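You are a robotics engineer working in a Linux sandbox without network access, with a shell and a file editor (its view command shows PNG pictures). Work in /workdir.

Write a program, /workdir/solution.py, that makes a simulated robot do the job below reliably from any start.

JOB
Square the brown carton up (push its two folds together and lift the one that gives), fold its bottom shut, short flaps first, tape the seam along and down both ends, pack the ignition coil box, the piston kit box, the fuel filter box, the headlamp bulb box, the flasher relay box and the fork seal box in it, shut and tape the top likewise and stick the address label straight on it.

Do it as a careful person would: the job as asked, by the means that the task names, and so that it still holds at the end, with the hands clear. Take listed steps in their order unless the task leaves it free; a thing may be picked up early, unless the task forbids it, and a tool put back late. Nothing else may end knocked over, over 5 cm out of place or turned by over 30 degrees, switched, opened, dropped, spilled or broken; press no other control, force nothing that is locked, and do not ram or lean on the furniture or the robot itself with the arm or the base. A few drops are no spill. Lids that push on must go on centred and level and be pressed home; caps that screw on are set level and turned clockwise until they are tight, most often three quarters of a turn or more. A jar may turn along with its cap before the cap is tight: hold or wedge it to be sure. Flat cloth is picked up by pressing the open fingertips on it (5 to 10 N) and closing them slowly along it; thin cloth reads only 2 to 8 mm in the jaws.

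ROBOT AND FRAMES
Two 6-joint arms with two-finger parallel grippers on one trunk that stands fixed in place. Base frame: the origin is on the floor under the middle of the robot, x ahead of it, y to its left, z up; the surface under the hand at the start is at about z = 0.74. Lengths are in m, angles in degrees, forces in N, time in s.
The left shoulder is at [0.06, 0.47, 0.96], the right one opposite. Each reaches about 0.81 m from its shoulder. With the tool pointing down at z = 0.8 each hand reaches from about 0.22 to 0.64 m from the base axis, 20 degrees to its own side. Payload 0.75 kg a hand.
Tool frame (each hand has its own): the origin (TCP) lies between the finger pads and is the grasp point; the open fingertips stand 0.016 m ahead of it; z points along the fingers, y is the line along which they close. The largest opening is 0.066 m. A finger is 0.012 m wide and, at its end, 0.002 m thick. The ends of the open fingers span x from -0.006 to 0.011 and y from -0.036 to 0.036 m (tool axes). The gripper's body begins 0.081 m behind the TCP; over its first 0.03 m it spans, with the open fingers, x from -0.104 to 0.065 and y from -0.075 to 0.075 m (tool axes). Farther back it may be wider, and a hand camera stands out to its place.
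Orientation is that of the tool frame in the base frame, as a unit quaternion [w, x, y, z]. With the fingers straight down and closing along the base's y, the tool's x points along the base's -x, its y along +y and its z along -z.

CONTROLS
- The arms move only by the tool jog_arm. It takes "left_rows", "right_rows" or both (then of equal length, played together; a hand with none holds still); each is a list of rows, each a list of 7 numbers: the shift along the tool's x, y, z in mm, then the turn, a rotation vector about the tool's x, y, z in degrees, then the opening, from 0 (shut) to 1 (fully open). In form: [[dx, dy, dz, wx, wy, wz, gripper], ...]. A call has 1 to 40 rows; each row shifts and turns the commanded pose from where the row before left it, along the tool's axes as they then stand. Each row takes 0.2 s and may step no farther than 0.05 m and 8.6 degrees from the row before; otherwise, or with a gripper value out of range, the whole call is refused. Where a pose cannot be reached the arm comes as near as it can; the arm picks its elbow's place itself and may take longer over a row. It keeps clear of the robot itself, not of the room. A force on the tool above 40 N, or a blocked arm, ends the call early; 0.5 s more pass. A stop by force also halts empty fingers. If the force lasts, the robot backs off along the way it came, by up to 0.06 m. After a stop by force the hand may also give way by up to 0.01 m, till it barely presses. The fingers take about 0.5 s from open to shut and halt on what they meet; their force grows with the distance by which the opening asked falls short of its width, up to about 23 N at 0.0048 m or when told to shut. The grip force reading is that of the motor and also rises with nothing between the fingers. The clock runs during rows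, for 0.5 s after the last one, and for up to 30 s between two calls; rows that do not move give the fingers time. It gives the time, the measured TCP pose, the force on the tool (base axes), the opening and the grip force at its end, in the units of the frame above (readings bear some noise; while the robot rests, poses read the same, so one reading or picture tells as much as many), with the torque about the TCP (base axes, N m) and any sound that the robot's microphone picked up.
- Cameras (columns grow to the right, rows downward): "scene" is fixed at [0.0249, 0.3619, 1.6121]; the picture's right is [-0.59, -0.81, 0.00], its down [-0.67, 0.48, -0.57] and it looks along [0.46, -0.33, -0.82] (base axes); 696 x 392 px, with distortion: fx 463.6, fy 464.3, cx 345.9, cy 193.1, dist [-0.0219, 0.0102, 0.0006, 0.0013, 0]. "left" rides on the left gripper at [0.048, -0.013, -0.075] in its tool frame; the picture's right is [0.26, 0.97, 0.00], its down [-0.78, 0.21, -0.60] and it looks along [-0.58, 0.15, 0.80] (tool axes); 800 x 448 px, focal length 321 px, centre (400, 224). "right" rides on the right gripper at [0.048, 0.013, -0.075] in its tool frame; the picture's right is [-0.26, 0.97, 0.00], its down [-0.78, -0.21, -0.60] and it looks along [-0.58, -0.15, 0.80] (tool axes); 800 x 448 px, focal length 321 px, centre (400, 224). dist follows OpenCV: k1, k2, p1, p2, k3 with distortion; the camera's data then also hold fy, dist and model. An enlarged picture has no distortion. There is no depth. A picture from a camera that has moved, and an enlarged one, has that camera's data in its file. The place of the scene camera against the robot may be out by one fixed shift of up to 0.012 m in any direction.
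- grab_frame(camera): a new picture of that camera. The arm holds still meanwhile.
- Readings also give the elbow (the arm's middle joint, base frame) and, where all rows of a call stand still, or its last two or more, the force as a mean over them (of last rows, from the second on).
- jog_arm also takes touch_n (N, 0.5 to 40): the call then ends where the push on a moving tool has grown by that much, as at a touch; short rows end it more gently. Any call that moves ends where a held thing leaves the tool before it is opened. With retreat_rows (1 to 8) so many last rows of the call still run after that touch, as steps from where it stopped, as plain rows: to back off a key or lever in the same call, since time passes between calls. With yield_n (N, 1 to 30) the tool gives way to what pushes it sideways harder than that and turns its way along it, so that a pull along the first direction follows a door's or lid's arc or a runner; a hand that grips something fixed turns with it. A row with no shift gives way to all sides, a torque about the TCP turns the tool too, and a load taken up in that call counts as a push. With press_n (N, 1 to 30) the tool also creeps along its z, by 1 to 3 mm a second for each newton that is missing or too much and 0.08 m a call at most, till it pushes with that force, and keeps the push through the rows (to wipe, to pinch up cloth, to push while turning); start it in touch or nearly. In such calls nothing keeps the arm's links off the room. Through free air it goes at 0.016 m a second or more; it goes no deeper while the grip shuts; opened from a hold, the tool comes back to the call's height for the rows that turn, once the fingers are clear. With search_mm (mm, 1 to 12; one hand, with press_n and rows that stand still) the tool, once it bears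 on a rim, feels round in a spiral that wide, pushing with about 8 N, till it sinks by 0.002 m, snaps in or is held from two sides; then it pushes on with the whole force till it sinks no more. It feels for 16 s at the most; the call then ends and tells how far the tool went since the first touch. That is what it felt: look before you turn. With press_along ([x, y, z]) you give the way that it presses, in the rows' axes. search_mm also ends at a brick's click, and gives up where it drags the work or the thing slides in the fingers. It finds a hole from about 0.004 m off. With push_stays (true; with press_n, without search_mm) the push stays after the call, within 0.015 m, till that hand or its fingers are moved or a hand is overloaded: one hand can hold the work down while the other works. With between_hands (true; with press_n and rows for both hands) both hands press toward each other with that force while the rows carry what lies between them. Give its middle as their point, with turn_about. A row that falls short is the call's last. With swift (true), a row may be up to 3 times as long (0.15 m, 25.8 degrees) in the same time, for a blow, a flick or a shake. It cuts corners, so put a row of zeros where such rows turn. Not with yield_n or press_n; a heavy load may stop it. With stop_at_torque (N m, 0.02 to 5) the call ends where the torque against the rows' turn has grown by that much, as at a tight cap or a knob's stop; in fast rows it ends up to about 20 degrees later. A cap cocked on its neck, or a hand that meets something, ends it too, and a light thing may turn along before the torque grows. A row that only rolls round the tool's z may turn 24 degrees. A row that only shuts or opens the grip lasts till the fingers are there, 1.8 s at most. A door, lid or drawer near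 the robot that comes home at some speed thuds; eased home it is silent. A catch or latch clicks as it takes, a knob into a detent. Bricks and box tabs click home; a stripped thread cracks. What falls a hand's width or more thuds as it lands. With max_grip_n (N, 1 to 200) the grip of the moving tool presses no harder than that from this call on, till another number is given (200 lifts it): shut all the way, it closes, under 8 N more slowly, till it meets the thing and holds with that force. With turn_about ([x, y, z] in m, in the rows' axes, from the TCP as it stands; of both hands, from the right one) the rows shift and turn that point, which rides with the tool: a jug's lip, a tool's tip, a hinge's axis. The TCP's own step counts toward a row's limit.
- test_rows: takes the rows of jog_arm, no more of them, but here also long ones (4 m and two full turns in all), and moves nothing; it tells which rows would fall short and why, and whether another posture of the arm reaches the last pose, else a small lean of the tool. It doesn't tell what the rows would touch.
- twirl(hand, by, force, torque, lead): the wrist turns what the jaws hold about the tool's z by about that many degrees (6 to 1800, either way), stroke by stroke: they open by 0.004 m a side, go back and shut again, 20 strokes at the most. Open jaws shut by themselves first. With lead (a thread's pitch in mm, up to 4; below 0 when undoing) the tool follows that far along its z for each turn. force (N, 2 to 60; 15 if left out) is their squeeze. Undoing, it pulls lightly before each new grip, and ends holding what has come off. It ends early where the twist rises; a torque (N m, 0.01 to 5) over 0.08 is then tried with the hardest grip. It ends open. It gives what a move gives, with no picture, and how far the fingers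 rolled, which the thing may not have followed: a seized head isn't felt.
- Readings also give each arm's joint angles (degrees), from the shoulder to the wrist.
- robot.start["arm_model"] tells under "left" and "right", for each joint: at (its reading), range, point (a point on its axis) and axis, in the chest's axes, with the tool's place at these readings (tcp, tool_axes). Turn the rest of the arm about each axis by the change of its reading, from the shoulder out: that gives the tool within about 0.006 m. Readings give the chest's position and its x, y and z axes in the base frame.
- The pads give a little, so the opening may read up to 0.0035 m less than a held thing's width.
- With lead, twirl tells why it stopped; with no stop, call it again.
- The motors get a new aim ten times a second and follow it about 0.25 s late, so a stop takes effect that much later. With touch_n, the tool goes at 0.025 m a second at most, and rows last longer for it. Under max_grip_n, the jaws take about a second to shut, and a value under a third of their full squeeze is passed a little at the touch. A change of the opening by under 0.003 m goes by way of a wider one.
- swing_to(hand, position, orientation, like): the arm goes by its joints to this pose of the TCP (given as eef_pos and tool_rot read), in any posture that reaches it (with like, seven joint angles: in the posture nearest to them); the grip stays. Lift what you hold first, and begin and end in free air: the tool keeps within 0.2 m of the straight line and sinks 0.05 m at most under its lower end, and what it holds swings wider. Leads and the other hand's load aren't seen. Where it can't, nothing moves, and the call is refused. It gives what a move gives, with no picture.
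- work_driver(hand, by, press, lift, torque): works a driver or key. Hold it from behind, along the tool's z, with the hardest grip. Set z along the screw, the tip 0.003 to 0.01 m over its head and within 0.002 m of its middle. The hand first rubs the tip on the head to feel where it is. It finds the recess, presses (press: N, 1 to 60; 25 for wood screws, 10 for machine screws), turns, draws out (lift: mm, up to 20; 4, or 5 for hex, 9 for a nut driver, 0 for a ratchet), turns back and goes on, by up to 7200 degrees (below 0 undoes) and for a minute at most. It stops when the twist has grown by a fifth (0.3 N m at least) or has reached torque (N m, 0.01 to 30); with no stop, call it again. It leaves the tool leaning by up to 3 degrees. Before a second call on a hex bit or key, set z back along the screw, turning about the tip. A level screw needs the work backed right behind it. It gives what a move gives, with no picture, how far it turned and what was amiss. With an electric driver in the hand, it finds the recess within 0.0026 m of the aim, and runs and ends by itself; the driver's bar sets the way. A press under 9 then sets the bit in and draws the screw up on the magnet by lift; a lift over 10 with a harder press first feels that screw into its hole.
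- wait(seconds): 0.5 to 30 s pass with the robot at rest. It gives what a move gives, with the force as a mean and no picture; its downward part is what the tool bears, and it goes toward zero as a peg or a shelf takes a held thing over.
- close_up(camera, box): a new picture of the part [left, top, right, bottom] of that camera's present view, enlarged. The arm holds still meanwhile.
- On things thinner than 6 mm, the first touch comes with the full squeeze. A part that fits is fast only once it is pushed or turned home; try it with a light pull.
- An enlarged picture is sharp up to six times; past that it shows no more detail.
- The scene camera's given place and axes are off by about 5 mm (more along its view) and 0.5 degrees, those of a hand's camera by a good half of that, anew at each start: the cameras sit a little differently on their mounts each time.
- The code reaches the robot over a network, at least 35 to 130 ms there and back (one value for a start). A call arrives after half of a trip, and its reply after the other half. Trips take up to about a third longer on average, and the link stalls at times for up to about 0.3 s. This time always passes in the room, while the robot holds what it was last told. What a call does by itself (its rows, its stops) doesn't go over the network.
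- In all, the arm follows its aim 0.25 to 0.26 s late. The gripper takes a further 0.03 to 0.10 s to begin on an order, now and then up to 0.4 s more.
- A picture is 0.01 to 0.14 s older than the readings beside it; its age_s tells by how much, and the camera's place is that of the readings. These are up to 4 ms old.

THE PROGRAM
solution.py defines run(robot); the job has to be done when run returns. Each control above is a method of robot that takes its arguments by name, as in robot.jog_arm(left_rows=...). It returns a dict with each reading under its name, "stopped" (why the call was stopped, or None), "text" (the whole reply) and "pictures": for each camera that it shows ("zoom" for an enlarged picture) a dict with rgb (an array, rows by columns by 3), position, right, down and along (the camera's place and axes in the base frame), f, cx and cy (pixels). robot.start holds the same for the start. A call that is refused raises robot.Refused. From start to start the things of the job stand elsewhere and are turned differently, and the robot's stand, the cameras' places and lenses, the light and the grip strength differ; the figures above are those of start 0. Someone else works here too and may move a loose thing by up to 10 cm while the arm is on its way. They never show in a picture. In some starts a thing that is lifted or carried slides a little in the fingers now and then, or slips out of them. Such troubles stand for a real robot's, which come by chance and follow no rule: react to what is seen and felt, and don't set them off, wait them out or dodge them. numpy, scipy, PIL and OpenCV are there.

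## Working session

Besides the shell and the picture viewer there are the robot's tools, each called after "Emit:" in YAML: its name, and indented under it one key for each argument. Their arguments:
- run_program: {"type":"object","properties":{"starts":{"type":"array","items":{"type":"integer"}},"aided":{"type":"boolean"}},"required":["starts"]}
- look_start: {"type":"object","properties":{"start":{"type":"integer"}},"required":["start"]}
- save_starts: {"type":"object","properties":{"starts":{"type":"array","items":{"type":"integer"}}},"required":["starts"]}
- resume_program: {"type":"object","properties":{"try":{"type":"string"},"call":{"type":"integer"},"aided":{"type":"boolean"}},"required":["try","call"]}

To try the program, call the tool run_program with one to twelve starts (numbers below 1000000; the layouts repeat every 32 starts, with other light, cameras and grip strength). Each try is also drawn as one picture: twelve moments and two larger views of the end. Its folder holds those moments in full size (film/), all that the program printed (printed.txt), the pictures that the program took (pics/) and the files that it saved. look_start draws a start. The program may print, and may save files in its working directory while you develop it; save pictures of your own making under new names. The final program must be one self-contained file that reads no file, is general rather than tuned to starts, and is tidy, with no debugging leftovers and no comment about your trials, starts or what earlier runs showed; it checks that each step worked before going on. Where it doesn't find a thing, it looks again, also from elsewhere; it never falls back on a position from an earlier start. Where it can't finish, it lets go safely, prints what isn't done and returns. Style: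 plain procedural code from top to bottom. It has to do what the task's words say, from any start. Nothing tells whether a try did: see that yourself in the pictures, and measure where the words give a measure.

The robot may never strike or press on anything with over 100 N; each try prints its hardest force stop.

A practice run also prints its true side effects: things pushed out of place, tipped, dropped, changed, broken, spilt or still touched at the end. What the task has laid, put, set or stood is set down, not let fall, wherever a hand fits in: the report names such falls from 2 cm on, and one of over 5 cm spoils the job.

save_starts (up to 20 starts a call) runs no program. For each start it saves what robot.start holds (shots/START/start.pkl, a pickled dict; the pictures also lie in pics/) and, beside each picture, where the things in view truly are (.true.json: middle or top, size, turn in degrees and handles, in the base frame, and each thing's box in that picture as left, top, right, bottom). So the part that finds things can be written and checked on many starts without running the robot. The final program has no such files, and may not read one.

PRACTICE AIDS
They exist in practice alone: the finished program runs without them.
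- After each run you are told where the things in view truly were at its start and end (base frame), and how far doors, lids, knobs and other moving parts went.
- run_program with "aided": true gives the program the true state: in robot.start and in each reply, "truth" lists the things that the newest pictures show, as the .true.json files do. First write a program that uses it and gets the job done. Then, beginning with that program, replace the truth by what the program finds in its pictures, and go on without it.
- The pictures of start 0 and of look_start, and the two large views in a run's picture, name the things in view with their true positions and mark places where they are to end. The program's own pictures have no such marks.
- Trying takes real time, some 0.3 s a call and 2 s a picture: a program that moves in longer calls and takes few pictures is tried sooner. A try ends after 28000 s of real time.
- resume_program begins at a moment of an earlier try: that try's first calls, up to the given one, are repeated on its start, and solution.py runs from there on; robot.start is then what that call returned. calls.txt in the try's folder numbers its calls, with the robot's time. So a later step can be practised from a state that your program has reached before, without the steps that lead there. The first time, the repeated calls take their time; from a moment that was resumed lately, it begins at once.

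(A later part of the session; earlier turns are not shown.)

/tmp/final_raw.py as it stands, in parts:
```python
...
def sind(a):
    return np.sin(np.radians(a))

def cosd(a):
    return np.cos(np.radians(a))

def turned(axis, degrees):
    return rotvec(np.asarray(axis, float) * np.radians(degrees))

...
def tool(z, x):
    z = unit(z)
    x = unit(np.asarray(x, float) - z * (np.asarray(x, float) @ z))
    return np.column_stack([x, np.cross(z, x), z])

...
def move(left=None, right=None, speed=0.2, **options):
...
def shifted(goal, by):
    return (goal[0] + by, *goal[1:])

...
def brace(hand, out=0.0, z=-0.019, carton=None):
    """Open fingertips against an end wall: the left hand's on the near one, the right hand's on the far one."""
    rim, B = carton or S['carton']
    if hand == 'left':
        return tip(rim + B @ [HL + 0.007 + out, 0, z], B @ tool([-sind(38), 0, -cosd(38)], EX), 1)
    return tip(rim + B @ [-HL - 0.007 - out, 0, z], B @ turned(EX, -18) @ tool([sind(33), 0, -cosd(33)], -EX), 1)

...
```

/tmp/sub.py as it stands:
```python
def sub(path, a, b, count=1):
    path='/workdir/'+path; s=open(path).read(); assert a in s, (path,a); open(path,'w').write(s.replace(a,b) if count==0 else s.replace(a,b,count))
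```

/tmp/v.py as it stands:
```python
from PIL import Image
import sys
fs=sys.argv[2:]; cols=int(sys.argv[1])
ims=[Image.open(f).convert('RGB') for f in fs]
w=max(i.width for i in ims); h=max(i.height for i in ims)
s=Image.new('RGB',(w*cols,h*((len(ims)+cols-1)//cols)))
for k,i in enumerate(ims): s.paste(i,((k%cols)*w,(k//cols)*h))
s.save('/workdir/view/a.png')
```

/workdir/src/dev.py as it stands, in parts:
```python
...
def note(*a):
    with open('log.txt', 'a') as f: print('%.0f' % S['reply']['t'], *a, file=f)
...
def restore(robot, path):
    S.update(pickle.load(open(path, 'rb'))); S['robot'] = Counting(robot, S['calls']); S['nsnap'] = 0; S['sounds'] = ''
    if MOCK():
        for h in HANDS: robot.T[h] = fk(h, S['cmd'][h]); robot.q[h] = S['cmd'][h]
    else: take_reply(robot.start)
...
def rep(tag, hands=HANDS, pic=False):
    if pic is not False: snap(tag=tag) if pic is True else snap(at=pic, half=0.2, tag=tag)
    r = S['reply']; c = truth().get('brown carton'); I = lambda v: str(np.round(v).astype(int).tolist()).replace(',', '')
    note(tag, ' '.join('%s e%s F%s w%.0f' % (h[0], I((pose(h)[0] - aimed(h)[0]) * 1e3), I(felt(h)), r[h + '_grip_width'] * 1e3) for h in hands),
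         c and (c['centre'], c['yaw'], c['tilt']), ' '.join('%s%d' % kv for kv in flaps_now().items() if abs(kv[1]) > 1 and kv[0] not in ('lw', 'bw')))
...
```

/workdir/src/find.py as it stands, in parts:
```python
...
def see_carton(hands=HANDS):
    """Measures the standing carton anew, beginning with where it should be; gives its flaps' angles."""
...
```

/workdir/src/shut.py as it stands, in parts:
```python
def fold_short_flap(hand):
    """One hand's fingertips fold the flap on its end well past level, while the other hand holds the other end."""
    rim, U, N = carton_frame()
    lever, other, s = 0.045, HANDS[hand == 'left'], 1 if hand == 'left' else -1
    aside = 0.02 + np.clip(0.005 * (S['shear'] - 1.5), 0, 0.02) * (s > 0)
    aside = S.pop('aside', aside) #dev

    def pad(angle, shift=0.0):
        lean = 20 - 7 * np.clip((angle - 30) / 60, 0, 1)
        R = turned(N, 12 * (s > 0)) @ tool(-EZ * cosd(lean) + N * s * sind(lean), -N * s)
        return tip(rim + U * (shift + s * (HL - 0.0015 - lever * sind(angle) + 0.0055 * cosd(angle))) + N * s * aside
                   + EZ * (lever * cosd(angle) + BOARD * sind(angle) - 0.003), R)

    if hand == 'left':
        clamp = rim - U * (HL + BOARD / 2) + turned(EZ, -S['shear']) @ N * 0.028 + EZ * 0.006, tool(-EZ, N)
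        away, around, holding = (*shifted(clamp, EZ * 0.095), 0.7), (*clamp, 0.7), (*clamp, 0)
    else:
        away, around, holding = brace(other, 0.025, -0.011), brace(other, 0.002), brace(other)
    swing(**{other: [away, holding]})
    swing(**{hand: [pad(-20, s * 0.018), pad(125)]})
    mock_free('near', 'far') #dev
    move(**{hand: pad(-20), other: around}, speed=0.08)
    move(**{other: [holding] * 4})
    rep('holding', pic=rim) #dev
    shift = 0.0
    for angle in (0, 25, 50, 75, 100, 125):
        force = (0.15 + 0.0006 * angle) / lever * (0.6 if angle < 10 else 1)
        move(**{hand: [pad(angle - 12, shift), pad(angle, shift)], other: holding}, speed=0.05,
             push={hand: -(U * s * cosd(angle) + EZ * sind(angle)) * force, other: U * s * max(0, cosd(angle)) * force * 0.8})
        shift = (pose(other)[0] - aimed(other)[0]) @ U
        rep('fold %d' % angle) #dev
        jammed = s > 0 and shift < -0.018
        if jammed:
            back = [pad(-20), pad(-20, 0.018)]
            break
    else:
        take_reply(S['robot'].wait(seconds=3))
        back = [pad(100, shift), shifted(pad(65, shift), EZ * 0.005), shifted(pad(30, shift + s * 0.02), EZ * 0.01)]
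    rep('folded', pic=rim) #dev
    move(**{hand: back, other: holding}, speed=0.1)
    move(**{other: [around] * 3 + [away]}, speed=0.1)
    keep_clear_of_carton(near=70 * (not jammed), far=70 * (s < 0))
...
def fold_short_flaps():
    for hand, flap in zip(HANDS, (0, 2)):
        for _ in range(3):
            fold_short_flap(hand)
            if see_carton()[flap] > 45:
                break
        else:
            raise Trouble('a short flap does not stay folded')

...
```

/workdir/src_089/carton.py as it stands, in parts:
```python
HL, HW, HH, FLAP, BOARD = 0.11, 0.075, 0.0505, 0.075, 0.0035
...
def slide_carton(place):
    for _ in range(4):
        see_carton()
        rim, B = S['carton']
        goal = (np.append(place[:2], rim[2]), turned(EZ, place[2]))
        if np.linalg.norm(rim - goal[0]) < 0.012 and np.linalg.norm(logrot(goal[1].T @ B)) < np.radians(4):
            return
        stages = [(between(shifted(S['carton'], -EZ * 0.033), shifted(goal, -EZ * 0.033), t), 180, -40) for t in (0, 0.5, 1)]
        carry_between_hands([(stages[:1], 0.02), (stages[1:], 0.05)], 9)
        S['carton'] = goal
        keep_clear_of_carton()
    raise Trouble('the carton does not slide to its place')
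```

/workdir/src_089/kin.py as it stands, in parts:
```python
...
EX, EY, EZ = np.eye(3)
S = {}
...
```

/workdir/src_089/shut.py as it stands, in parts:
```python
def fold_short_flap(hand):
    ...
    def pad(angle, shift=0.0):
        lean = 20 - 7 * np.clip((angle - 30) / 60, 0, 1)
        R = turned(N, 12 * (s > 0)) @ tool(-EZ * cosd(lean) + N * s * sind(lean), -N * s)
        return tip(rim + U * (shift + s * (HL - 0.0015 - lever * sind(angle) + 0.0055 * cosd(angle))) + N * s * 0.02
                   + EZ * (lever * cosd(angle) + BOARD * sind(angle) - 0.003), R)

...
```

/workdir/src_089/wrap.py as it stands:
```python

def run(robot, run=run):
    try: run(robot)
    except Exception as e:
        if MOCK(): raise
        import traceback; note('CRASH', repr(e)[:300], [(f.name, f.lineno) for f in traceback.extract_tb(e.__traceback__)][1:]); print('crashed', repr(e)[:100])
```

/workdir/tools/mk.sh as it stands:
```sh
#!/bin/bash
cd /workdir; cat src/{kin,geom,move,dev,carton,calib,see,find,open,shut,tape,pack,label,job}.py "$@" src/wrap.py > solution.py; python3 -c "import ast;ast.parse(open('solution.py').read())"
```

Emit:
resume_program:
  try: "093_start44"
  call: 154
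  aided: true

```text
start 44: the program ran to its end; ended at 480 s after 104 calls; force stops 0; side effects: post carton back bottom is still touched; post carton front bottom is still touched; picture: runs/094_start44/film.png
truly, at the start (base frame, m): brown carton middle [0.463, -0.002, 0.742], turned -100.0 degrees; ignition coil box middle [0.57, 0.303, 0.764], turned -88.0 degrees; brown carton inside top [0.419, 0.006, 0.818], turned -100.0 degrees; piston kit box middle [0.383, 0.316, 0.765], turned -86.0 degrees; fuel filter box middle [0.475, 0.313, 0.762], turned -93.0 degrees; headlamp bulb box middle [0.475, 0.203, 0.763], turned -87.0 degrees; flasher relay box middle [0.57, 0.193, 0.763], turned -94.0 degrees; fork seal box middle [0.383, 0.21, 0.756], turned -92.0 degrees; address label middle [0.484, -0.515, 0.815], turned -90.0 degrees; brown carton back bottom flap middle [0.349, -0.134, 0.751], turned to 0.0 degrees (shut 90.0, open 0.0); brown carton front bottom flap middle [0.376, 0.013, 0.742], turned to 0.0 degrees (shut 90.0, open 0.0); brown carton back wall middle [0.437, -0.15, 0.751], turned to 178.0 degrees (shut 90.0, open 0.0); brown carton left bottom flap middle [0.386, 0.047, 0.748], turned to 0.0 degrees (shut 90.0, open 0.0); brown carton left wall middle [0.469, 0.032, 0.748], turned to 2.0 degrees (shut 90.0, open 0.0); brown carton back top flap middle [0.524, -0.165, 0.751], turned to 0.0 degrees (shut 90.0, open 0.0); brown carton front top flap middle [0.55, -0.018, 0.742], turned to 0.0 degrees (shut 90.0, open 0.0)
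truly, at the end (base frame, m): brown carton middle [0.421, -0.019, 0.866], turned 158.0 degrees; ignition coil box middle [0.57, 0.311, 0.764], turned -88.0 degrees; brown carton inside top [0.392, -0.09, 0.911], turned 158.0 degrees; piston kit box middle [0.383, 0.324, 0.765], turned -86.0 degrees; fuel filter box middle [0.475, 0.321, 0.762], turned -93.0 degrees; headlamp bulb box middle [0.476, 0.213, 0.763], turned -87.0 degrees; flasher relay box middle [0.57, 0.203, 0.763], turned -93.0 degrees; fork seal box middle [0.383, 0.218, 0.756], turned -92.0 degrees; address label middle [0.484, -0.515, 0.815], turned -90.0 degrees; brown carton right bottom flap middle [0.32, -0.062, 0.913], turned to 90.0 degrees (shut 90.0, open 0.0); brown carton front bottom flap middle [0.406, -0.055, 0.917], turned to 90.3 degrees (shut 90.0, open 0.0); brown carton right wall middle [0.286, -0.046, 0.866], turned to 87.7 degrees (shut 90.0, open 0.0); brown carton back bottom flap middle [0.372, -0.124, 0.917], turned to 90.3 degrees (shut 90.0, open 0.0); brown carton back wall middle [0.357, -0.159, 0.866], turned to 92.3 degrees (shut 90.0, open 0.0); brown carton left bottom flap middle [0.458, -0.116, 0.913], turned to 90.0 degrees (shut 90.0, open 0.0); brown carton right top flap middle [0.286, -0.046, 0.781], turned to -0.0 degrees (shut 90.0, open 0.0)
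truly, parts that move: brown carton back bottom flap turns from 90 (shut) to 0 (open) degrees: 0 at the start, -5.5 to 90.3 on the way, 90.3 at the end; brown carton front bottom flap turns from 90 (shut) to 0 (open) degrees: 0 at the start, -0.6 to 90.4 on the way, 90.3 at the end; brown carton back wall turns from 90 (shut) to 0 (open) degrees: 178 at the start, 48.1 to 178 on the way, 92.3 at the end; brown carton left bottom flap turns from 90 (shut) to 0 (open) degrees: 0 at the start, -0.1 to 131.7 on the way, 90 at the end; brown carton left wall turns from 90 (shut) to 0 (open) degrees: 2 at the start, 2 to 131.9 on the way, 87.7 at the end; brown carton back top flap turns from 90 (shut) to 0 (open) degrees: 0 at the start, -1.3 to 1.4 on the way, 1.4 at the end; brown carton front top flap turns from 90 (shut) to 0 (open) degrees: 0 at the start, 0 to 0.2 on the way, 0.2 at the end; brown carton left top flap turns from 90 (shut) to 0 (open) degrees: 0 at the start, 0 to 0.8 on the way, 0.8 at the end
```

```bash
cd /workdir; cut -c1-200 runs/$(ls runs | tail -1)/log.txt
```

```text
327 holding l e[0 0 1] F[1 -2 -3] w0 r e[-2 -3 -3] F[-2 -1 5] w3 ([0.429, 0.013, 0.866], 151.0, 90) rb1 rw84
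328 fold 0 l e[0 1 -1] F[1 1 1] w0 r e[-1 -3 -3] F[-3 0 5] w3 ([0.429, 0.013, 0.867], 151.0, 90) rb6 rw84
330 fold 25 l e[-7 -2 1] F[4 -1 -3] w0 r e[2 -5 -3] F[-6 0 5] w2 ([0.433, 0.005, 0.867], 153.0, 90) rb15 rw80
331 fold 50 l e[-16 -7 10] F[7 -6 -10] w0 r e[12 -17 -3] F[-7 1 6] w2 ([0.445, -0.01, 0.866], 154.0, 90) rb15 rw78
331 folded l e[-16 -7 10] F[7 -6 -10] w0 r e[12 -17 -3] F[-7 1 6] w2 ([0.445, -0.01, 0.866], 154.0, 90) rb15 rw78
335 released l e[0 1 1] F[0 -1 1] w0 r e[-1 -1 -2] F[-2 -2 4] w46 ([0.433, 0.007, 0.866], 152.0, 90) rb3 rw81
342 carton 0.92 [  0.392  -0.058 150.75    7.57    2.64   -3.      0.36   -0.72 ] off (4,-3,-1.2) shear 8 rb3
342 LEAN right 1 [ 0.473 -0.135  1.016]
350 holding l e[1 0 0] F[1 -2 -1] w0 r e[-3 -1 -2] F[-2 -2 4] w3 ([0.42, 0.009, 0.866], 155.0, 90) rb3 rw85 bb1
351 fold 0 l e[1 1 -1] F[1 1 1] w0 r e[-2 -1 -2] F[-4 -1 4] w3 ([0.421, 0.009, 0.867], 155.0, 90) rb10 rw85 bb1
352 fold 25 l e[-10 -3 2] F[6 -5 -3] w0 r e[3 -6 -2] F[-5 0 4] w3 ([0.423, 0.002, 0.867], 157.0, 90) rb13 rw83 bb1
353 fold 50 l e[-17 -8 8] F[6 -4 -9] w0 r e[11 -15 -2] F[-6 2 4] w3 ([0.431, -0.009, 0.866], 158.0, 90) rb24 rw82
353 READS left [-14.6, 15.1, 16.7] stretch 0.562
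354 fold 75 l e[-29 -10 18] F[8 -6 -17] w0 r e[16 -22 -2] F[-6 2 5] w3 ([0.435, -0.018, 0.866], 159.0, 90) rb35 rw81 bb-3
354 folded l e[-29 -10 18] F[8 -6 -17] w0 r e[16 -22 -2] F[-6 2 5] w3 ([0.435, -0.018, 0.866], 159.0, 90) rb35 rw81 bb-3
356 LEAN right 1 [ 0.473 -0.135  1.016]
359 released l e[0 0 -1] F[0 0 0] w0 r e[0 -1 -2] F[-2 -1 3] w46 ([0.417, 0.0, 0.866], 159.0, 90) rb15 rw83 bb-1
366 carton 0.91 [  0.39   -0.074 158.43    6.07   11.64   -3.      3.42   -0.78 ] off (8,-5,-0.6) shear 7 bb-1 rb15
366 LEAN right 2 [ 0.481 -0.139  1.016]
374 holding l e[1 1 -1] F[0 0 0] w0 r e[0 1 -1] F[0 0 0] w5 ([0.432, -0.005, 0.866], 158.0, 90) rb14 rw79 bb-1
375 fold 0 l e[6 3 1] F[0 0 0] w0 r e[-1 1 -1] F[-3 -1 2] w5 ([0.429, -0.004, 0.866], 158.0, 90) rb15 bb-1 rw80
376 fold 25 l e[-5 0 1] F[4 -2 -3] w0 r e[0 0 -1] F[-4 -1 2] w4 ([0.427, -0.006, 0.866], 159.0, 90) rb25 bb-1 rw80
377 fold 50 l e[-9 -3 3] F[2 2 -3] w0 r e[1 -2 -1] F[-4 -1 2] w4 ([0.425, -0.007, 0.866], 159.0, 90) rb46 bb-5 rw81
379 fold 75 l e[-8 -1 0] F[2 0 -4] w0 r e[2 -3 -1] F[-4 -1 3] w3 ([0.419, -0.004, 0.866], 159.0, 90) rb74 bb-5 rw86
380 fold 100 l e[-10 -1 -2] F[-1 4 -2] w0 r e[3 -3 -1] F[-3 -1 2] w3 ([0.417, -0.004, 0.866], 159.0, 90) rb104 rw87 bb-4
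381 fold 125 l e[-7 0 -6] F[-2 2 1] w0 r e[2 -3 -1] F[-2 -1 2] w3 ([0.417, -0.004, 0.866], 159.0, 90) rb131 rw87 bb-4
384 folded l e[-7 1 -6] F[-2 2 1] w0 r e[2 -3 -1] F[-3 -1 2] w3 ([0.417, -0.004, 0.866], 159.0, 90) rb131 rw87 bb-4
386 LEAN right 2 [ 0.481 -0.139  1.016]
389 released l e[-1 1 -1] F[0 1 1] w0 r e[0 -1 -1] F[-3 -2 3] w46 ([0.422, -0.008, 0.866], 158.0, 90) rb75 rw87 bb-1
395 carton 0.95 [  0.394  -0.081 155.43    1.57   70.     -4.5     1.5    -1.5  ] off (4,-3,-2.6) shear 3 bb-1 rb75
405 holding l e[-1 0 -1] F[-1 3 0] w66 r e[1 -2 0] F[-2 -1 1] w0 ([0.423, -0.009, 0.866], 158.0, 90) lb2 rw87 rb75
406 fold 0 l e[-2 0 -1] F[0 3 1] w66 r e[0 -2 -1] F[-4 -1 2] w0 ([0.423, -0.01, 0.868], 158.0, 90) lb12 rw87 rb75 bb-1
408 fold 25 l e[-2 -1 -1] F[1 2 3] w66 r e[3 -6 -2] F[-6 0 -1] w0 ([0.422, -0.011, 0.87], 158.0, 90) lb24 rw87 rb75 bb-1
409 fold 50 l e[-7 -2 -2] F[2 3 2] w66 r e[13 -17 2] F[-5 3 -6] w0 ([0.416, -0.015, 0.866], 157.0, 90) lb28 rw88 rb75 bb-1
410 fold 75 l e[-7 -2 -2] F[0 4 3] w66 r e[11 -15 0] F[-5 1 -4] w0 ([0.417, -0.014, 0.866], 157.0, 90) lb71 rw88 rb75 bb-1
411 fold 100 l e[-7 -2 -2] F[0 3 2] w66 r e[12 -15 1] F[-3 0 -5] w0 ([0.417, -0.013, 0.866], 157.0, 90) lb103 rw88 rb75 bb-1
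412 fold 125 l e[-4 -1 -3] F[-1 3 4] w66 r e[10 -11 0] F[-1 -1 -4] w0 ([0.418, -0.013, 0.867], 157.0, 90) lb131 rw88 rb75
416 folded l e[-2 -1 -2] F[-1 4 3] w66 r e[10 -11 -1] F[-1 -1 -2] w0 ([0.419, -0.014, 0.868], 157.0, 90) lb131 rw88 rb75
419 released l e[-1 1 -2] F[-1 2 -1] w66 r e[0 -1 -1] F[-1 -1 1] w0 ([0.424, -0.016, 0.866], 157.0, 90) lb75 rw87 rb75 bb-1
427 carton 0.93 [  0.395  -0.089 154.53    0.82   70.     -2.28   70.     -0.36 ] off (4,-3,-2.5) shear 2 bb-1 rb75 lb75
440 shorts down l e[1 3 0] F[1 -4 -1] w0 r e[-2 -2 -2] F[-1 -1 -3] w60 ([0.424, -0.017, 0.866], 157.0, 90) bb-1 rb92 lb92 rw87
440 left 0 l e[0 2 2] F[-1 -3 -8] w0 r e[-2 -2 -2] F[-1 -2 -3] w60 ([0.424, -0.017, 0.866], 157.0, 90) bb-1 rb92 lb92 rw87
441 left 15 l e[1 1 2] F[-1 -2 -8] w0 r e[-2 -2 -2] F[-2 -2 -3] w60 ([0.424, -0.017, 0.866], 157.0, 90) bb-1 fb15 rb92 lb92 rw87
442 left 30 l e[0 -1 0] F[-1 -1 -8] w0 r e[-2 -2 -2] F[-2 -2 -3] w61 ([0.424, -0.017, 0.866], 157.0, 90) bb-1 fb32 rb92 lb92 rw87
443 left 45 l e[-1 -3 -4] F[-2 2 -6] w0 r e[-3 -2 -2] F[-2 -3 -2] w61 ([0.423, -0.016, 0.867], 157.0, 90) bb-1 fb50 rb92 lb92 rw87
444 left 62 l e[0 2 0] F[-1 -2 -5] w0 r e[-3 -1 -2] F[-2 -3 -2] w61 ([0.422, -0.015, 0.866], 158.0, 90) bb-1 rb92 fb63 lb92 rw87
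448 left 35 l e[-5 -1 -2] F[1 -3 -2] w0 r e[-3 -2 -3] F[-3 -3 -2] w60 ([0.422, -0.015, 0.866], 158.0, 90) bb-1 fb36 rb93 lb93 rw87
449 left 55 l e[-4 0 -3] F[0 -3 -4] w0 r e[-3 -2 -3] F[-3 -3 -2] w60 ([0.422, -0.016, 0.866], 158.0, 90) bb-1 fb57 rb93 lb93 rw87
450 left 75 l e[-3 1 -1] F[1 -2 -7] w0 r e[-3 -2 -3] F[-2 -3 -2] w60 ([0.422, -0.016, 0.866], 158.0, 90) rb93 bb-1 fb75 lb93 rw87
451 left 90 l e[1 2 1] F[1 -2 -12] w0 r e[-3 -2 -3] F[-2 -3 -2] w60 ([0.422, -0.016, 0.866], 158.0, 90) rb93 fb90 bb-1 lb93 rw87
454 out l e[1 2 1] F[0 -2 -13] w0 r e[-1 -2 -1] F[-2 -2 3] w26 ([0.422, -0.016, 0.866], 158.0, 90) rb90 bb-1 fb90 rw87 lb90
461 right 0 l e[1 2 1] F[-1 0 -12] w0 r e[-1 2 5] F[1 1 -9] w0 ([0.422, -0.016, 0.866], 158.0, 90) rb90 fb90 bb-2 rw87 lb90
462 right 15 l e[1 2 1] F[-1 0 -12] w0 r e[-2 2 5] F[1 0 -11] w0 ([0.422, -0.016, 0.866], 158.0, 90) rb90 fb90 bb12 rw87 lb90
463 right 30 l e[1 2 0] F[-1 1 -12] w0 r e[-2 4 -4] F[-2 -4 -8] w0 ([0.418, -0.026, 0.866], 158.0, 90) rb90 fb90 bb38 lb90 rw87
464 right 45 l e[1 2 0] F[0 0 -12] w0 r e[-4 2 -8] F[-1 -1 -5] w0 ([0.417, -0.028, 0.866], 158.0, 90) fb90 rb90 bb54 lb90 rw87
465 right 62 l e[2 3 0] F[-1 0 -12] w0 r e[-5 1 -3] F[1 0 -4] w0 ([0.42, -0.022, 0.866], 158.0, 90) rb90 fb90 bb65 lb90 rw87
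467 right 74 l e[2 3 0] F[-1 0 -12] w0 r e[-5 1 -3] F[-1 -3 -4] w0 ([0.42, -0.022, 0.866], 158.0, 90) fb90 rb90 lb90 bb76 rw87
468 right 84 l e[1 3 0] F[-1 0 -12] w0 r e[-3 1 0] F[1 0 -12] w0 ([0.42, -0.021, 0.866], 158.0, 90) fb90 lb90 rb90 bb82 rw87
473 held l e[-1 1 0] F[3 -6 -22] w40 r e[1 -2 -2] F[-1 0 0] w0 ([0.421, -0.019, 0.866], 158.0, 90) rb90 fb90 rw87 bb90 lb90
480 carton 0.98 [  0.391  -0.09  155.28    0.07   90.06   90.     90.06   90.   ] off (1,-1,-2.7) shear 2 rb90 fb90 bb90 lb90
480 [90.06 90.   90.06 90.  ]
```

```bash
cd /workdir && python3 - <<'E'
exec(open('/workdir/tools/sub.py').read())
sub('src/shut.py', """    aside = 0.02 + np.clip(0.005 * (S['shear'] - 1.5), 0, 0.02) * (s > 0)
    aside = S.pop('aside', aside) #dev
""", "")
sub('src/shut.py', "+ N * s * aside\n", "+ N * s * 0.02\n")
sub('src/shut.py', """        clamp = rim - U * (HL + BOARD / 2) + turned(EZ, -S['shear']) @ N * 0.028 + EZ * 0.006, tool(-EZ, N)
        away, around, holding = (*shifted(clamp, EZ * 0.095), 0.7), (*clamp, 0.7), (*clamp, 0)
    else:
        away, around, holding = brace(other, 0.025, -0.011), brace(other, 0.002), brace(other)
""", """        wall = turned(EZ, -S['shear']) @ N
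        clamp = rim - U * (HL + BOARD / 2) + wall * 0.028 + EZ * 0.006
        away, around, holding = (clamp + EZ * 0.095, tool(-EZ, wall), 0.7), (clamp, tool(-EZ, wall), 0.7), (clamp, tool(-EZ, wall), 0)
    else:
        away, around, holding = brace(other, 0.025, -0.011), brace(other, 0.002), brace(other)
""")
sub('src/shut.py', """    shift = 0.0
    for angle in (0, 25, 50, 75, 100, 125):
        force = (0.15 + 0.0006 * angle) / lever * (0.6 if angle < 10 else 1)
        move(**{hand: [pad(angle - 12, shift), pad(angle, shift)], other: holding}, speed=0.05,
             push={hand: -(U * s * cosd(angle) + EZ * sind(angle)) * force, other: U * s * max(0, cosd(angle)) * force * 0.8})
""", """    shift = 0.0
    for angle in (0, 25, 50, 75, 100, 125):
        force = (0.15 + 0.0006 * angle) / lever * (0.6 if angle < 10 else 1)
        push = {hand: -(U * s * cosd(angle) + EZ * sind(angle)) * force, other: U * s * max(0, cosd(angle)) * force * 0.8}
        if angle == 25 and s > 0:
            holding = clamp, turned(EZ, 2) @ tool(-EZ, N), 0
            move(left=[pad(2, shift)] * 4, right=holding, speed=0.03, push=push)
            rep('squared') #dev
        move(**{hand: [pad(angle - 12, shift), pad(angle, shift)], other: holding}, speed=0.05, push=push)
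""")
sub('src/shut.py', '''    """One hand's fingertips fold the flap on its end well past level, while the other hand holds the other end."""''',
 '''    """One hand folds the flap on its end well past level; the other holds the other end, and twists the carton square so that the flap clears the long ones."""''')
sub('src/shut.py', "        for _ in range(3):\n            fold_short_flap(hand)", "        for _ in range(4):\n            fold_short_flap(hand)")
E
grep -n "fold_short_flap" tools/tidy.py; cat > exp/e60.py <<'E'
def run(robot):
    restore(robot, '/workdir/runs/093_start44/ck_square_the_carton_up.pkl')
    try:
        fold_short_flap('left'); note(see_carton())
    except Trouble as e:
        note('TROUBLE', e)
E
tools/mk.sh exp/e60.py
```

```text
6:            'def fold_short_flap(': 'Folding the flaps', 'WALL_PRESS,': 'Taping', 'def turn_over(': 'Packing', 'LABEL_LENGTH,': 'Labelling', 'def look_round(': 'The job'}
```

Emit:
resume_program:
  try: "093_start44"
  call: 154
  aided: true

```text
start 44: the program ran to its end; ended at 351 s after 21 calls; force stops 0; side effects: none; picture: runs/095_start44/film.png
truly, at the start (base frame, m): brown carton middle [0.463, -0.002, 0.742], turned -100.0 degrees; ignition coil box middle [0.57, 0.303, 0.764], turned -88.0 degrees; brown carton inside top [0.419, 0.006, 0.818], turned -100.0 degrees; piston kit box middle [0.383, 0.316, 0.765], turned -86.0 degrees; fuel filter box middle [0.475, 0.313, 0.762], turned -93.0 degrees; headlamp bulb box middle [0.475, 0.203, 0.763], turned -87.0 degrees; flasher relay box middle [0.57, 0.193, 0.763], turned -94.0 degrees; fork seal box middle [0.383, 0.21, 0.756], turned -92.0 degrees; address label middle [0.484, -0.515, 0.815], turned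 -90.0 degrees; brown carton back bottom flap middle [0.349, -0.134, 0.751], turned to 0.0 degrees (shut 90.0, open 0.0); brown carton front bottom flap middle [0.376, 0.013, 0.742], turned to 0.0 degrees (shut 90.0, open 0.0); brown carton back wall middle [0.437, -0.15, 0.751], turned to 178.0 degrees (shut 90.0, open 0.0); brown carton left bottom flap middle [0.386, 0.047, 0.748], turned to 0.0 degrees (shut 90.0, open 0.0); brown carton left wall middle [0.469, 0.032, 0.748], turned to 2.0 degrees (shut 90.0, open 0.0); brown carton back top flap middle [0.524, -0.165, 0.751], turned to 0.0 degrees (shut 90.0, open 0.0); brown carton front top flap middle [0.55, -0.018, 0.742], turned to 0.0 degrees (shut 90.0, open 0.0)
truly, at the end (base frame, m): brown carton middle [0.432, 0.017, 0.866], turned 149.0 degrees; ignition coil box middle [0.57, 0.311, 0.764], turned -88.0 degrees; brown carton inside top [0.393, -0.049, 0.911], turned 149.0 degrees; piston kit box middle [0.383, 0.324, 0.765], turned -86.0 degrees; fuel filter box middle [0.475, 0.321, 0.762], turned -93.0 degrees; headlamp bulb box middle [0.476, 0.213, 0.763], turned -87.0 degrees; flasher relay box middle [0.57, 0.203, 0.763], turned -93.0 degrees; fork seal box middle [0.383, 0.218, 0.756], turned -92.0 degrees; address label middle [0.484, -0.515, 0.815], turned -90.0 degrees; brown carton back bottom flap middle [0.348, -0.112, 0.955], turned to 0.5 degrees (shut 90.0, open 0.0); brown carton right bottom flap middle [0.324, -0.01, 0.925], turned to 71.6 degrees (shut 90.0, open 0.0); brown carton front bottom flap middle [0.432, 0.017, 0.955], turned to 0.1 degrees (shut 90.0, open 0.0); brown carton left bottom flap middle [0.486, -0.105, 0.951], turned to 0.2 degrees (shut 90.0, open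 0.0); brown carton back wall middle [0.348, -0.112, 0.866], turned to 92.6 degrees (shut 90.0, open 0.0); brown carton right wall middle [0.293, 0.009, 0.866], turned to 87.4 degrees (shut 90.0, open 0.0); brown carton left wall middle [0.486, -0.105, 0.866], turned to 87.4 degrees (shut 90.0, open 0.0)
truly, parts that move: brown carton back bottom flap turns from 90 (shut) to 0 (open) degrees: 0 at the start, -0.8 to 0.7 on the way, 0.5 at the end; brown carton front bottom flap turns from 90 (shut) to 0 (open) degrees: 0 at the start, 0 to 0.1 on the way, 0.1 at the end; brown carton back wall turns from 90 (shut) to 0 (open) degrees: 178 at the start, 92.4 to 178 on the way, 92.6 at the end; brown carton left bottom flap turns from 90 (shut) to 0 (open) degrees: 0 at the start, 0 to 0.2 on the way, 0.2 at the end; brown carton left wall turns from 90 (shut) to 0 (open) degrees: 2 at the start, 2 to 87.6 on the way, 87.4 at the end; brown carton back top flap turns from 90 (shut) to 0 (open) degrees: 0 at the start, 0 to 0 on the way, 0 at the end; brown carton front top flap turns from 90 (shut) to 0 (open) degrees: 0 at the start, 0 to 0 on the way, 0 at the end; brown carton right bottom flap turns from 90 (shut) to 0 (open) degrees: 1.5 at the start, 1.4 to 125.3 on the way, 71.6 at the end
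```

```bash
cd /workdir; cut -c1-200 runs/$(ls runs | tail -1)/log.txt
```

```text
327 holding l e[1 0 1] F[1 -3 -3] w0 r e[-2 -2 -2] F[-2 -2 4] w3 ([0.436, 0.015, 0.866], 147.0, 90) rb1 rw84
328 fold 0 l e[0 2 -1] F[1 -1 0] w0 r e[-1 -2 -2] F[-4 -1 4] w3 ([0.437, 0.015, 0.867], 147.0, 90) rb6 rw84
330 squared l e[3 2 -1] F[2 -2 -1] w0 r e[-1 -2 -2] F[-4 0 4] w3 ([0.437, 0.017, 0.867], 147.0, 90) rb9 rw85
331 fold 25 l e[-4 -1 -1] F[3 0 0] w0 r e[0 -4 -2] F[-5 0 5] w3 ([0.435, 0.013, 0.867], 149.0, 90) rb23 rw85
332 fold 50 l e[-6 -1 0] F[3 0 -1] w0 r e[2 -5 -2] F[-5 0 5] w3 ([0.434, 0.012, 0.866], 149.0, 90) rb50 rw86
334 fold 75 l e[-8 0 2] F[3 -2 -6] w0 r e[4 -7 -2] F[-4 0 4] w2 ([0.433, 0.012, 0.866], 149.0, 90) rb72 rw87
335 fold 100 l e[-7 -1 -2] F[1 -1 -4] w0 r e[4 -7 -2] F[-3 0 4] w2 ([0.433, 0.012, 0.866], 149.0, 90) rb103 rw87
336 fold 125 l e[-6 -2 0] F[1 -2 -6] w0 r e[4 -7 -2] F[-3 0 4] w2 ([0.433, 0.012, 0.866], 149.0, 90) rb124 rw87
339 folded l e[-6 -1 -1] F[1 -2 -6] w0 r e[4 -7 -2] F[-3 0 4] w2 ([0.433, 0.012, 0.866], 149.0, 90) rb125 rw87
344 released l e[-1 0 2] F[0 -1 -2] w0 r e[-2 -2 -2] F[-4 -3 5] w46 ([0.432, 0.017, 0.866], 149.0, 90) rb71 rw87
351 carton 0.91 [  0.394  -0.051 147.75    1.21   70.     -1.92    1.08   -1.86 ] off (4,-4,-1.2) shear 3 rb71
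351 [70.   -1.92  1.08 -1.86]
```

```bash
cd /workdir && sed -i 's/holding = clamp, turned(EZ, 2) @ tool(-EZ, N), 0/holding = clamp, turned(EZ, 6) @ tool(-EZ, N), 0/' src/shut.py && tools/mk.sh exp/e60.py
```

```text
(no output)
```

Emit:
resume_program:
  try: "093_start44"
  call: 154
  aided: true

```text
start 44: the program ran to its end; ended at 351 s after 21 calls; force stops 0; side effects: none; picture: runs/096_start44/film.png
truly, at the start (base frame, m): brown carton middle [0.463, -0.002, 0.742], turned -100.0 degrees; ignition coil box middle [0.57, 0.303, 0.764], turned -88.0 degrees; brown carton inside top [0.419, 0.006, 0.818], turned -100.0 degrees; piston kit box middle [0.383, 0.316, 0.765], turned -86.0 degrees; fuel filter box middle [0.475, 0.313, 0.762], turned -93.0 degrees; headlamp bulb box middle [0.475, 0.203, 0.763], turned -87.0 degrees; flasher relay box middle [0.57, 0.193, 0.763], turned -94.0 degrees; fork seal box middle [0.383, 0.21, 0.756], turned -92.0 degrees; address label middle [0.484, -0.515, 0.815], turned -90.0 degrees; brown carton back bottom flap middle [0.349, -0.134, 0.751], turned to 0.0 degrees (shut 90.0, open 0.0); brown carton front bottom flap middle [0.376, 0.013, 0.742], turned to 0.0 degrees (shut 90.0, open 0.0); brown carton back wall middle [0.437, -0.15, 0.751], turned to 178.0 degrees (shut 90.0, open 0.0); brown carton left bottom flap middle [0.386, 0.047, 0.748], turned to 0.0 degrees (shut 90.0, open 0.0); brown carton left wall middle [0.469, 0.032, 0.748], turned to 2.0 degrees (shut 90.0, open 0.0); brown carton back top flap middle [0.524, -0.165, 0.751], turned to 0.0 degrees (shut 90.0, open 0.0); brown carton front top flap middle [0.55, -0.018, 0.742], turned to 0.0 degrees (shut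 90.0, open 0.0)
truly, at the end (base frame, m): brown carton middle [0.423, 0.02, 0.866], turned 151.0 degrees; ignition coil box middle [0.57, 0.311, 0.764], turned -88.0 degrees; brown carton inside top [0.386, -0.047, 0.911], turned 151.0 degrees; piston kit box middle [0.383, 0.324, 0.765], turned -86.0 degrees; fuel filter box middle [0.475, 0.321, 0.762], turned -93.0 degrees; headlamp bulb box middle [0.476, 0.213, 0.763], turned -87.0 degrees; flasher relay box middle [0.57, 0.203, 0.763], turned -93.0 degrees; fork seal box middle [0.383, 0.218, 0.756], turned -92.0 degrees; address label middle [0.484, -0.515, 0.815], turned -90.0 degrees; brown carton back bottom flap middle [0.346, -0.112, 0.955], turned to 1.2 degrees (shut 90.0, open 0.0); brown carton front bottom flap middle [0.423, 0.02, 0.955], turned to 0.1 degrees (shut 90.0, open 0.0); brown carton right bottom flap middle [0.318, -0.011, 0.925], turned to 71.3 degrees (shut 90.0, open 0.0); brown carton left bottom flap middle [0.482, -0.1, 0.951], turned to 0.2 degrees (shut 90.0, open 0.0); brown carton back wall middle [0.346, -0.113, 0.866], turned to 91.5 degrees (shut 90.0, open 0.0); brown carton right wall middle [0.287, 0.007, 0.866], turned to 88.5 degrees (shut 90.0, open 0.0); brown carton left wall middle [0.483, -0.101, 0.866], turned to 88.5 degrees (shut 90.0, open 0.0)
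truly, parts that move: brown carton back bottom flap turns from 90 (shut) to 0 (open) degrees: 0 at the start, 0 to 1.2 on the way, 1.2 at the end; brown carton front bottom flap turns from 90 (shut) to 0 (open) degrees: 0 at the start, 0 to 0.1 on the way, 0.1 at the end; brown carton back wall turns from 90 (shut) to 0 (open) degrees: 178 at the start, 89.7 to 178 on the way, 91.5 at the end; brown carton left bottom flap turns from 90 (shut) to 0 (open) degrees: 0 at the start, 0 to 0.2 on the way, 0.2 at the end; brown carton left wall turns from 90 (shut) to 0 (open) degrees: 2 at the start, 2 to 90.3 on the way, 88.5 at the end; brown carton back top flap turns from 90 (shut) to 0 (open) degrees: 0 at the start, 0 to 0 on the way, 0 at the end; brown carton front top flap turns from 90 (shut) to 0 (open) degrees: 0 at the start, 0 to 0 on the way, 0 at the end; brown carton right bottom flap turns from 90 (shut) to 0 (open) degrees: 1.5 at the start, 1.4 to 124.7 on the way, 71.3 at the end
```

```bash
cd /workdir; cut -c1-200 runs/$(ls runs | tail -1)/log.txt; ls runs/086_start34/*.jpg runs/08[78]*/*.jpg runs/09*/*.jpg 2>/dev/null | head
```

```text
327 holding l e[0 0 1] F[1 -2 -2] w0 r e[-1 -3 -3] F[-3 -2 5] w3 ([0.437, 0.015, 0.866], 147.0, 90) rb1 rw84
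328 fold 0 l e[1 2 -1] F[1 0 -1] w0 r e[-1 -3 -3] F[-4 -1 5] w3 ([0.437, 0.015, 0.866], 147.0, 90) rb6 rw84
330 squared l e[3 1 -1] F[2 -1 0] w0 r e[-2 -2 -3] F[-4 0 5] w3 ([0.43, 0.02, 0.867], 147.0, 90) rb12 rw88
332 fold 25 l e[-6 -2 -1] F[3 0 0] w0 r e[1 -5 -3] F[-5 0 6] w3 ([0.428, 0.015, 0.867], 149.0, 90) rb24 rw88
333 fold 50 l e[-7 -1 -1] F[3 -1 0] w0 r e[1 -5 -3] F[-5 0 5] w3 ([0.427, 0.015, 0.866], 150.0, 90) rb53 rw88
334 fold 75 l e[-8 0 -1] F[3 -1 -3] w0 r e[1 -5 -3] F[-3 0 5] w3 ([0.427, 0.015, 0.866], 150.0, 90) rb77 rw88
335 fold 100 l e[-6 -1 -1] F[1 0 -3] w0 r e[2 -5 -3] F[-2 -1 5] w3 ([0.427, 0.015, 0.866], 150.0, 90) rb103 rw88
336 fold 125 l e[-6 -1 -1] F[0 -1 -5] w0 r e[2 -5 -2] F[-1 0 3] w3 ([0.425, 0.016, 0.866], 150.0, 90) rb124 rw89
340 folded l e[-7 0 -2] F[0 -1 -5] w0 r e[1 -4 -3] F[-1 0 4] w2 ([0.424, 0.017, 0.866], 150.0, 90) rb124 rw90
344 released l e[0 0 2] F[1 -3 -3] w0 r e[-2 -2 -2] F[-4 -3 5] w46 ([0.423, 0.02, 0.866], 151.0, 90) rb71 rw88 bb1
351 carton 0.91 [  0.388  -0.05  149.07   -0.29   70.     -0.78    0.36   -2.28 ] off (4,-4,-1.9) shear 2 bb1 rb71
351 [70.   -0.78  0.36 -2.28]
runs/087_start34/s001_.jpg
runs/087_start34/s002_.jpg
runs/087_start34/s003_.jpg
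runs/087_start34/s004_.jpg
runs/087_start34/s005_.jpg
runs/087_start34/s006_.jpg
runs/087_start34/s007_.jpg
runs/087_start34/s008_.jpg
runs/088_start34/s001_.jpg
runs/088_start34/s002_.jpg
```

```bash
cd /workdir && sed -i "s/holding = clamp, turned(EZ, 6) @ tool(-EZ, N), 0/holding = clamp, turned(EZ, min(S['shear'] + 1.5, 7)) @ tool(-EZ, N), 0/" src/shut.py; cut -c1-160 runs/087_start34/log.txt | head -24; echo; cut -c1-160 runs/088_start34/log.txt | head -14; diff <(sed -n '/^def put_box_in/,/^def pack/p' runs/087_start34/solution.py) <(sed -n '/^def put_box_in/,/^def pack/p' runs/088_start34/solution.py); python3 /tmp/v.py 2 runs/087_start34/s00[1-4]_.jpg
```

```text
756 carton 0.95 [  0.38    0.022 133.279  -3.54    1.92    3.78    0.      2.64 ] off (-0,-2,-0.7) shear 1 ft1 lt1
760 locate fuel filter box 2.33 False (5,-5,0.0)
774 check fuel filter box 0.0 2.3 [-1. -0.] (5,-6,0.0)
779 gripped fuel filter box 0.0347 0.036
781 check fuel filter box 0.05 1.52 [-5. -0.] (5,-10,0.0)
781 ease fuel filter box [122, 89, 57, 61, 63]
791 down l e[-3 -7 13] F[2 -3 -10] w35 ([0.433, 0.077, 0.793], -46.0, 90) rw89 rb89 bb89 bt-2 fb90
794 dev [-0.4 -1.  -0.3 -1.2  0.1 -0.1]
794 joints [-48.  51. -24. -35.  49. 114.] [-48.  51. -24. -34.  48. 114.]
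799 out l e[1 -1 0] F[0 1 3] w43 ([0.434, 0.077, 0.792], -46.0, 90) lt1 ft1 bt-1 rw89 lb89
799     fuel filter box [-69.  37. -79.] -135.0 0
805 inside fuel filter box 0.021 39339
815 carton 0.94 [  0.38    0.022 133.279  -3.54    1.86    4.5     0.36    3.   ] off (-0,-1,-0.7) shear 1 bt-1 ft1 lt1
819 locate flasher relay box 2.37 False (4,-6,0.0)
825 check flasher relay box 0.0 2.38 [-1. -0.] (4,-7,0.0)
830 gripped flasher relay box 0.0384 0.04
832 check flasher relay box 0.05 1.64 [4. 0.] (3,-2,1.0)
832 ease flasher relay box [92, 67, 38, 28, 30]
832 SLOW route left 52 0.1
851 down l e[3 -1 9] F[-1 2 -7] w38 ([0.434, 0.077, 0.792], -46.0, 90) lb89 fb90 lt1 bb89 bt-1
854 dev [-0.  -0.8 -0.2  0.8  0.2 -1.5]
854 joints [ -60.   58.  -39.   21.   97. -102.] [ -60.   59.  -39.   20.   96. -101.]
858 out l e[-2 -1 0] F[0 0 0] w47 ([0.434, 0.077, 0.792], -46.0, 90) lt1 bt-1 rw89 lb89 bb89
858     flasher relay box [ 68. -40. -79.] 44.0 0

756 carton 0.95 [  0.38    0.023 133.279  -2.79    3.      4.5     0.      3.   ] off (-0,-1,-0.7) shear 1 ft1 lt1
760 locate fuel filter box 2.33 False (5,-5,0.0)
774 check fuel filter box 0.0 2.28 [-1. -0.] (5,-6,0.0)
778 gripped fuel filter box 0.0347 0.036
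781 check fuel filter box 0.05 1.55 [-1.  0.] (5,-6,-2.0)
781 ease fuel filter box [122, 90, 58, 60, 62]
791 down l e[-3 -4 3] F[-1 2 1] w35 ([0.436, 0.08, 0.792], -46.0, 90) rb89 rw89 bb89 fb90 bt-1 lb89
794 dev [-0.5 -0.2  0.1  0.  -0.4 -0.4]
794 joints [-47.  52. -24. -38.  50. 117.] [-47.  52. -24. -38.  50. 118.]
799 out l e[0 -2 0] F[0 1 3] w43 ([0.436, 0.08, 0.792], -47.0, 90) lt1 ft-1 bt-1 rw89 lb89
799     fuel filter box [-54.  34. -79.] -135.0 0
804 inside fuel filter box 0.026 39118
814 carton 0.95 [  0.383   0.023 133.099  -2.22    0.72    4.02    1.5     0.78 ] off (2,-4,0.1) shear 1 bt-1 ft-1 lt1
817 locate flasher relay box 2.37 False (4,-6,0.0)
```

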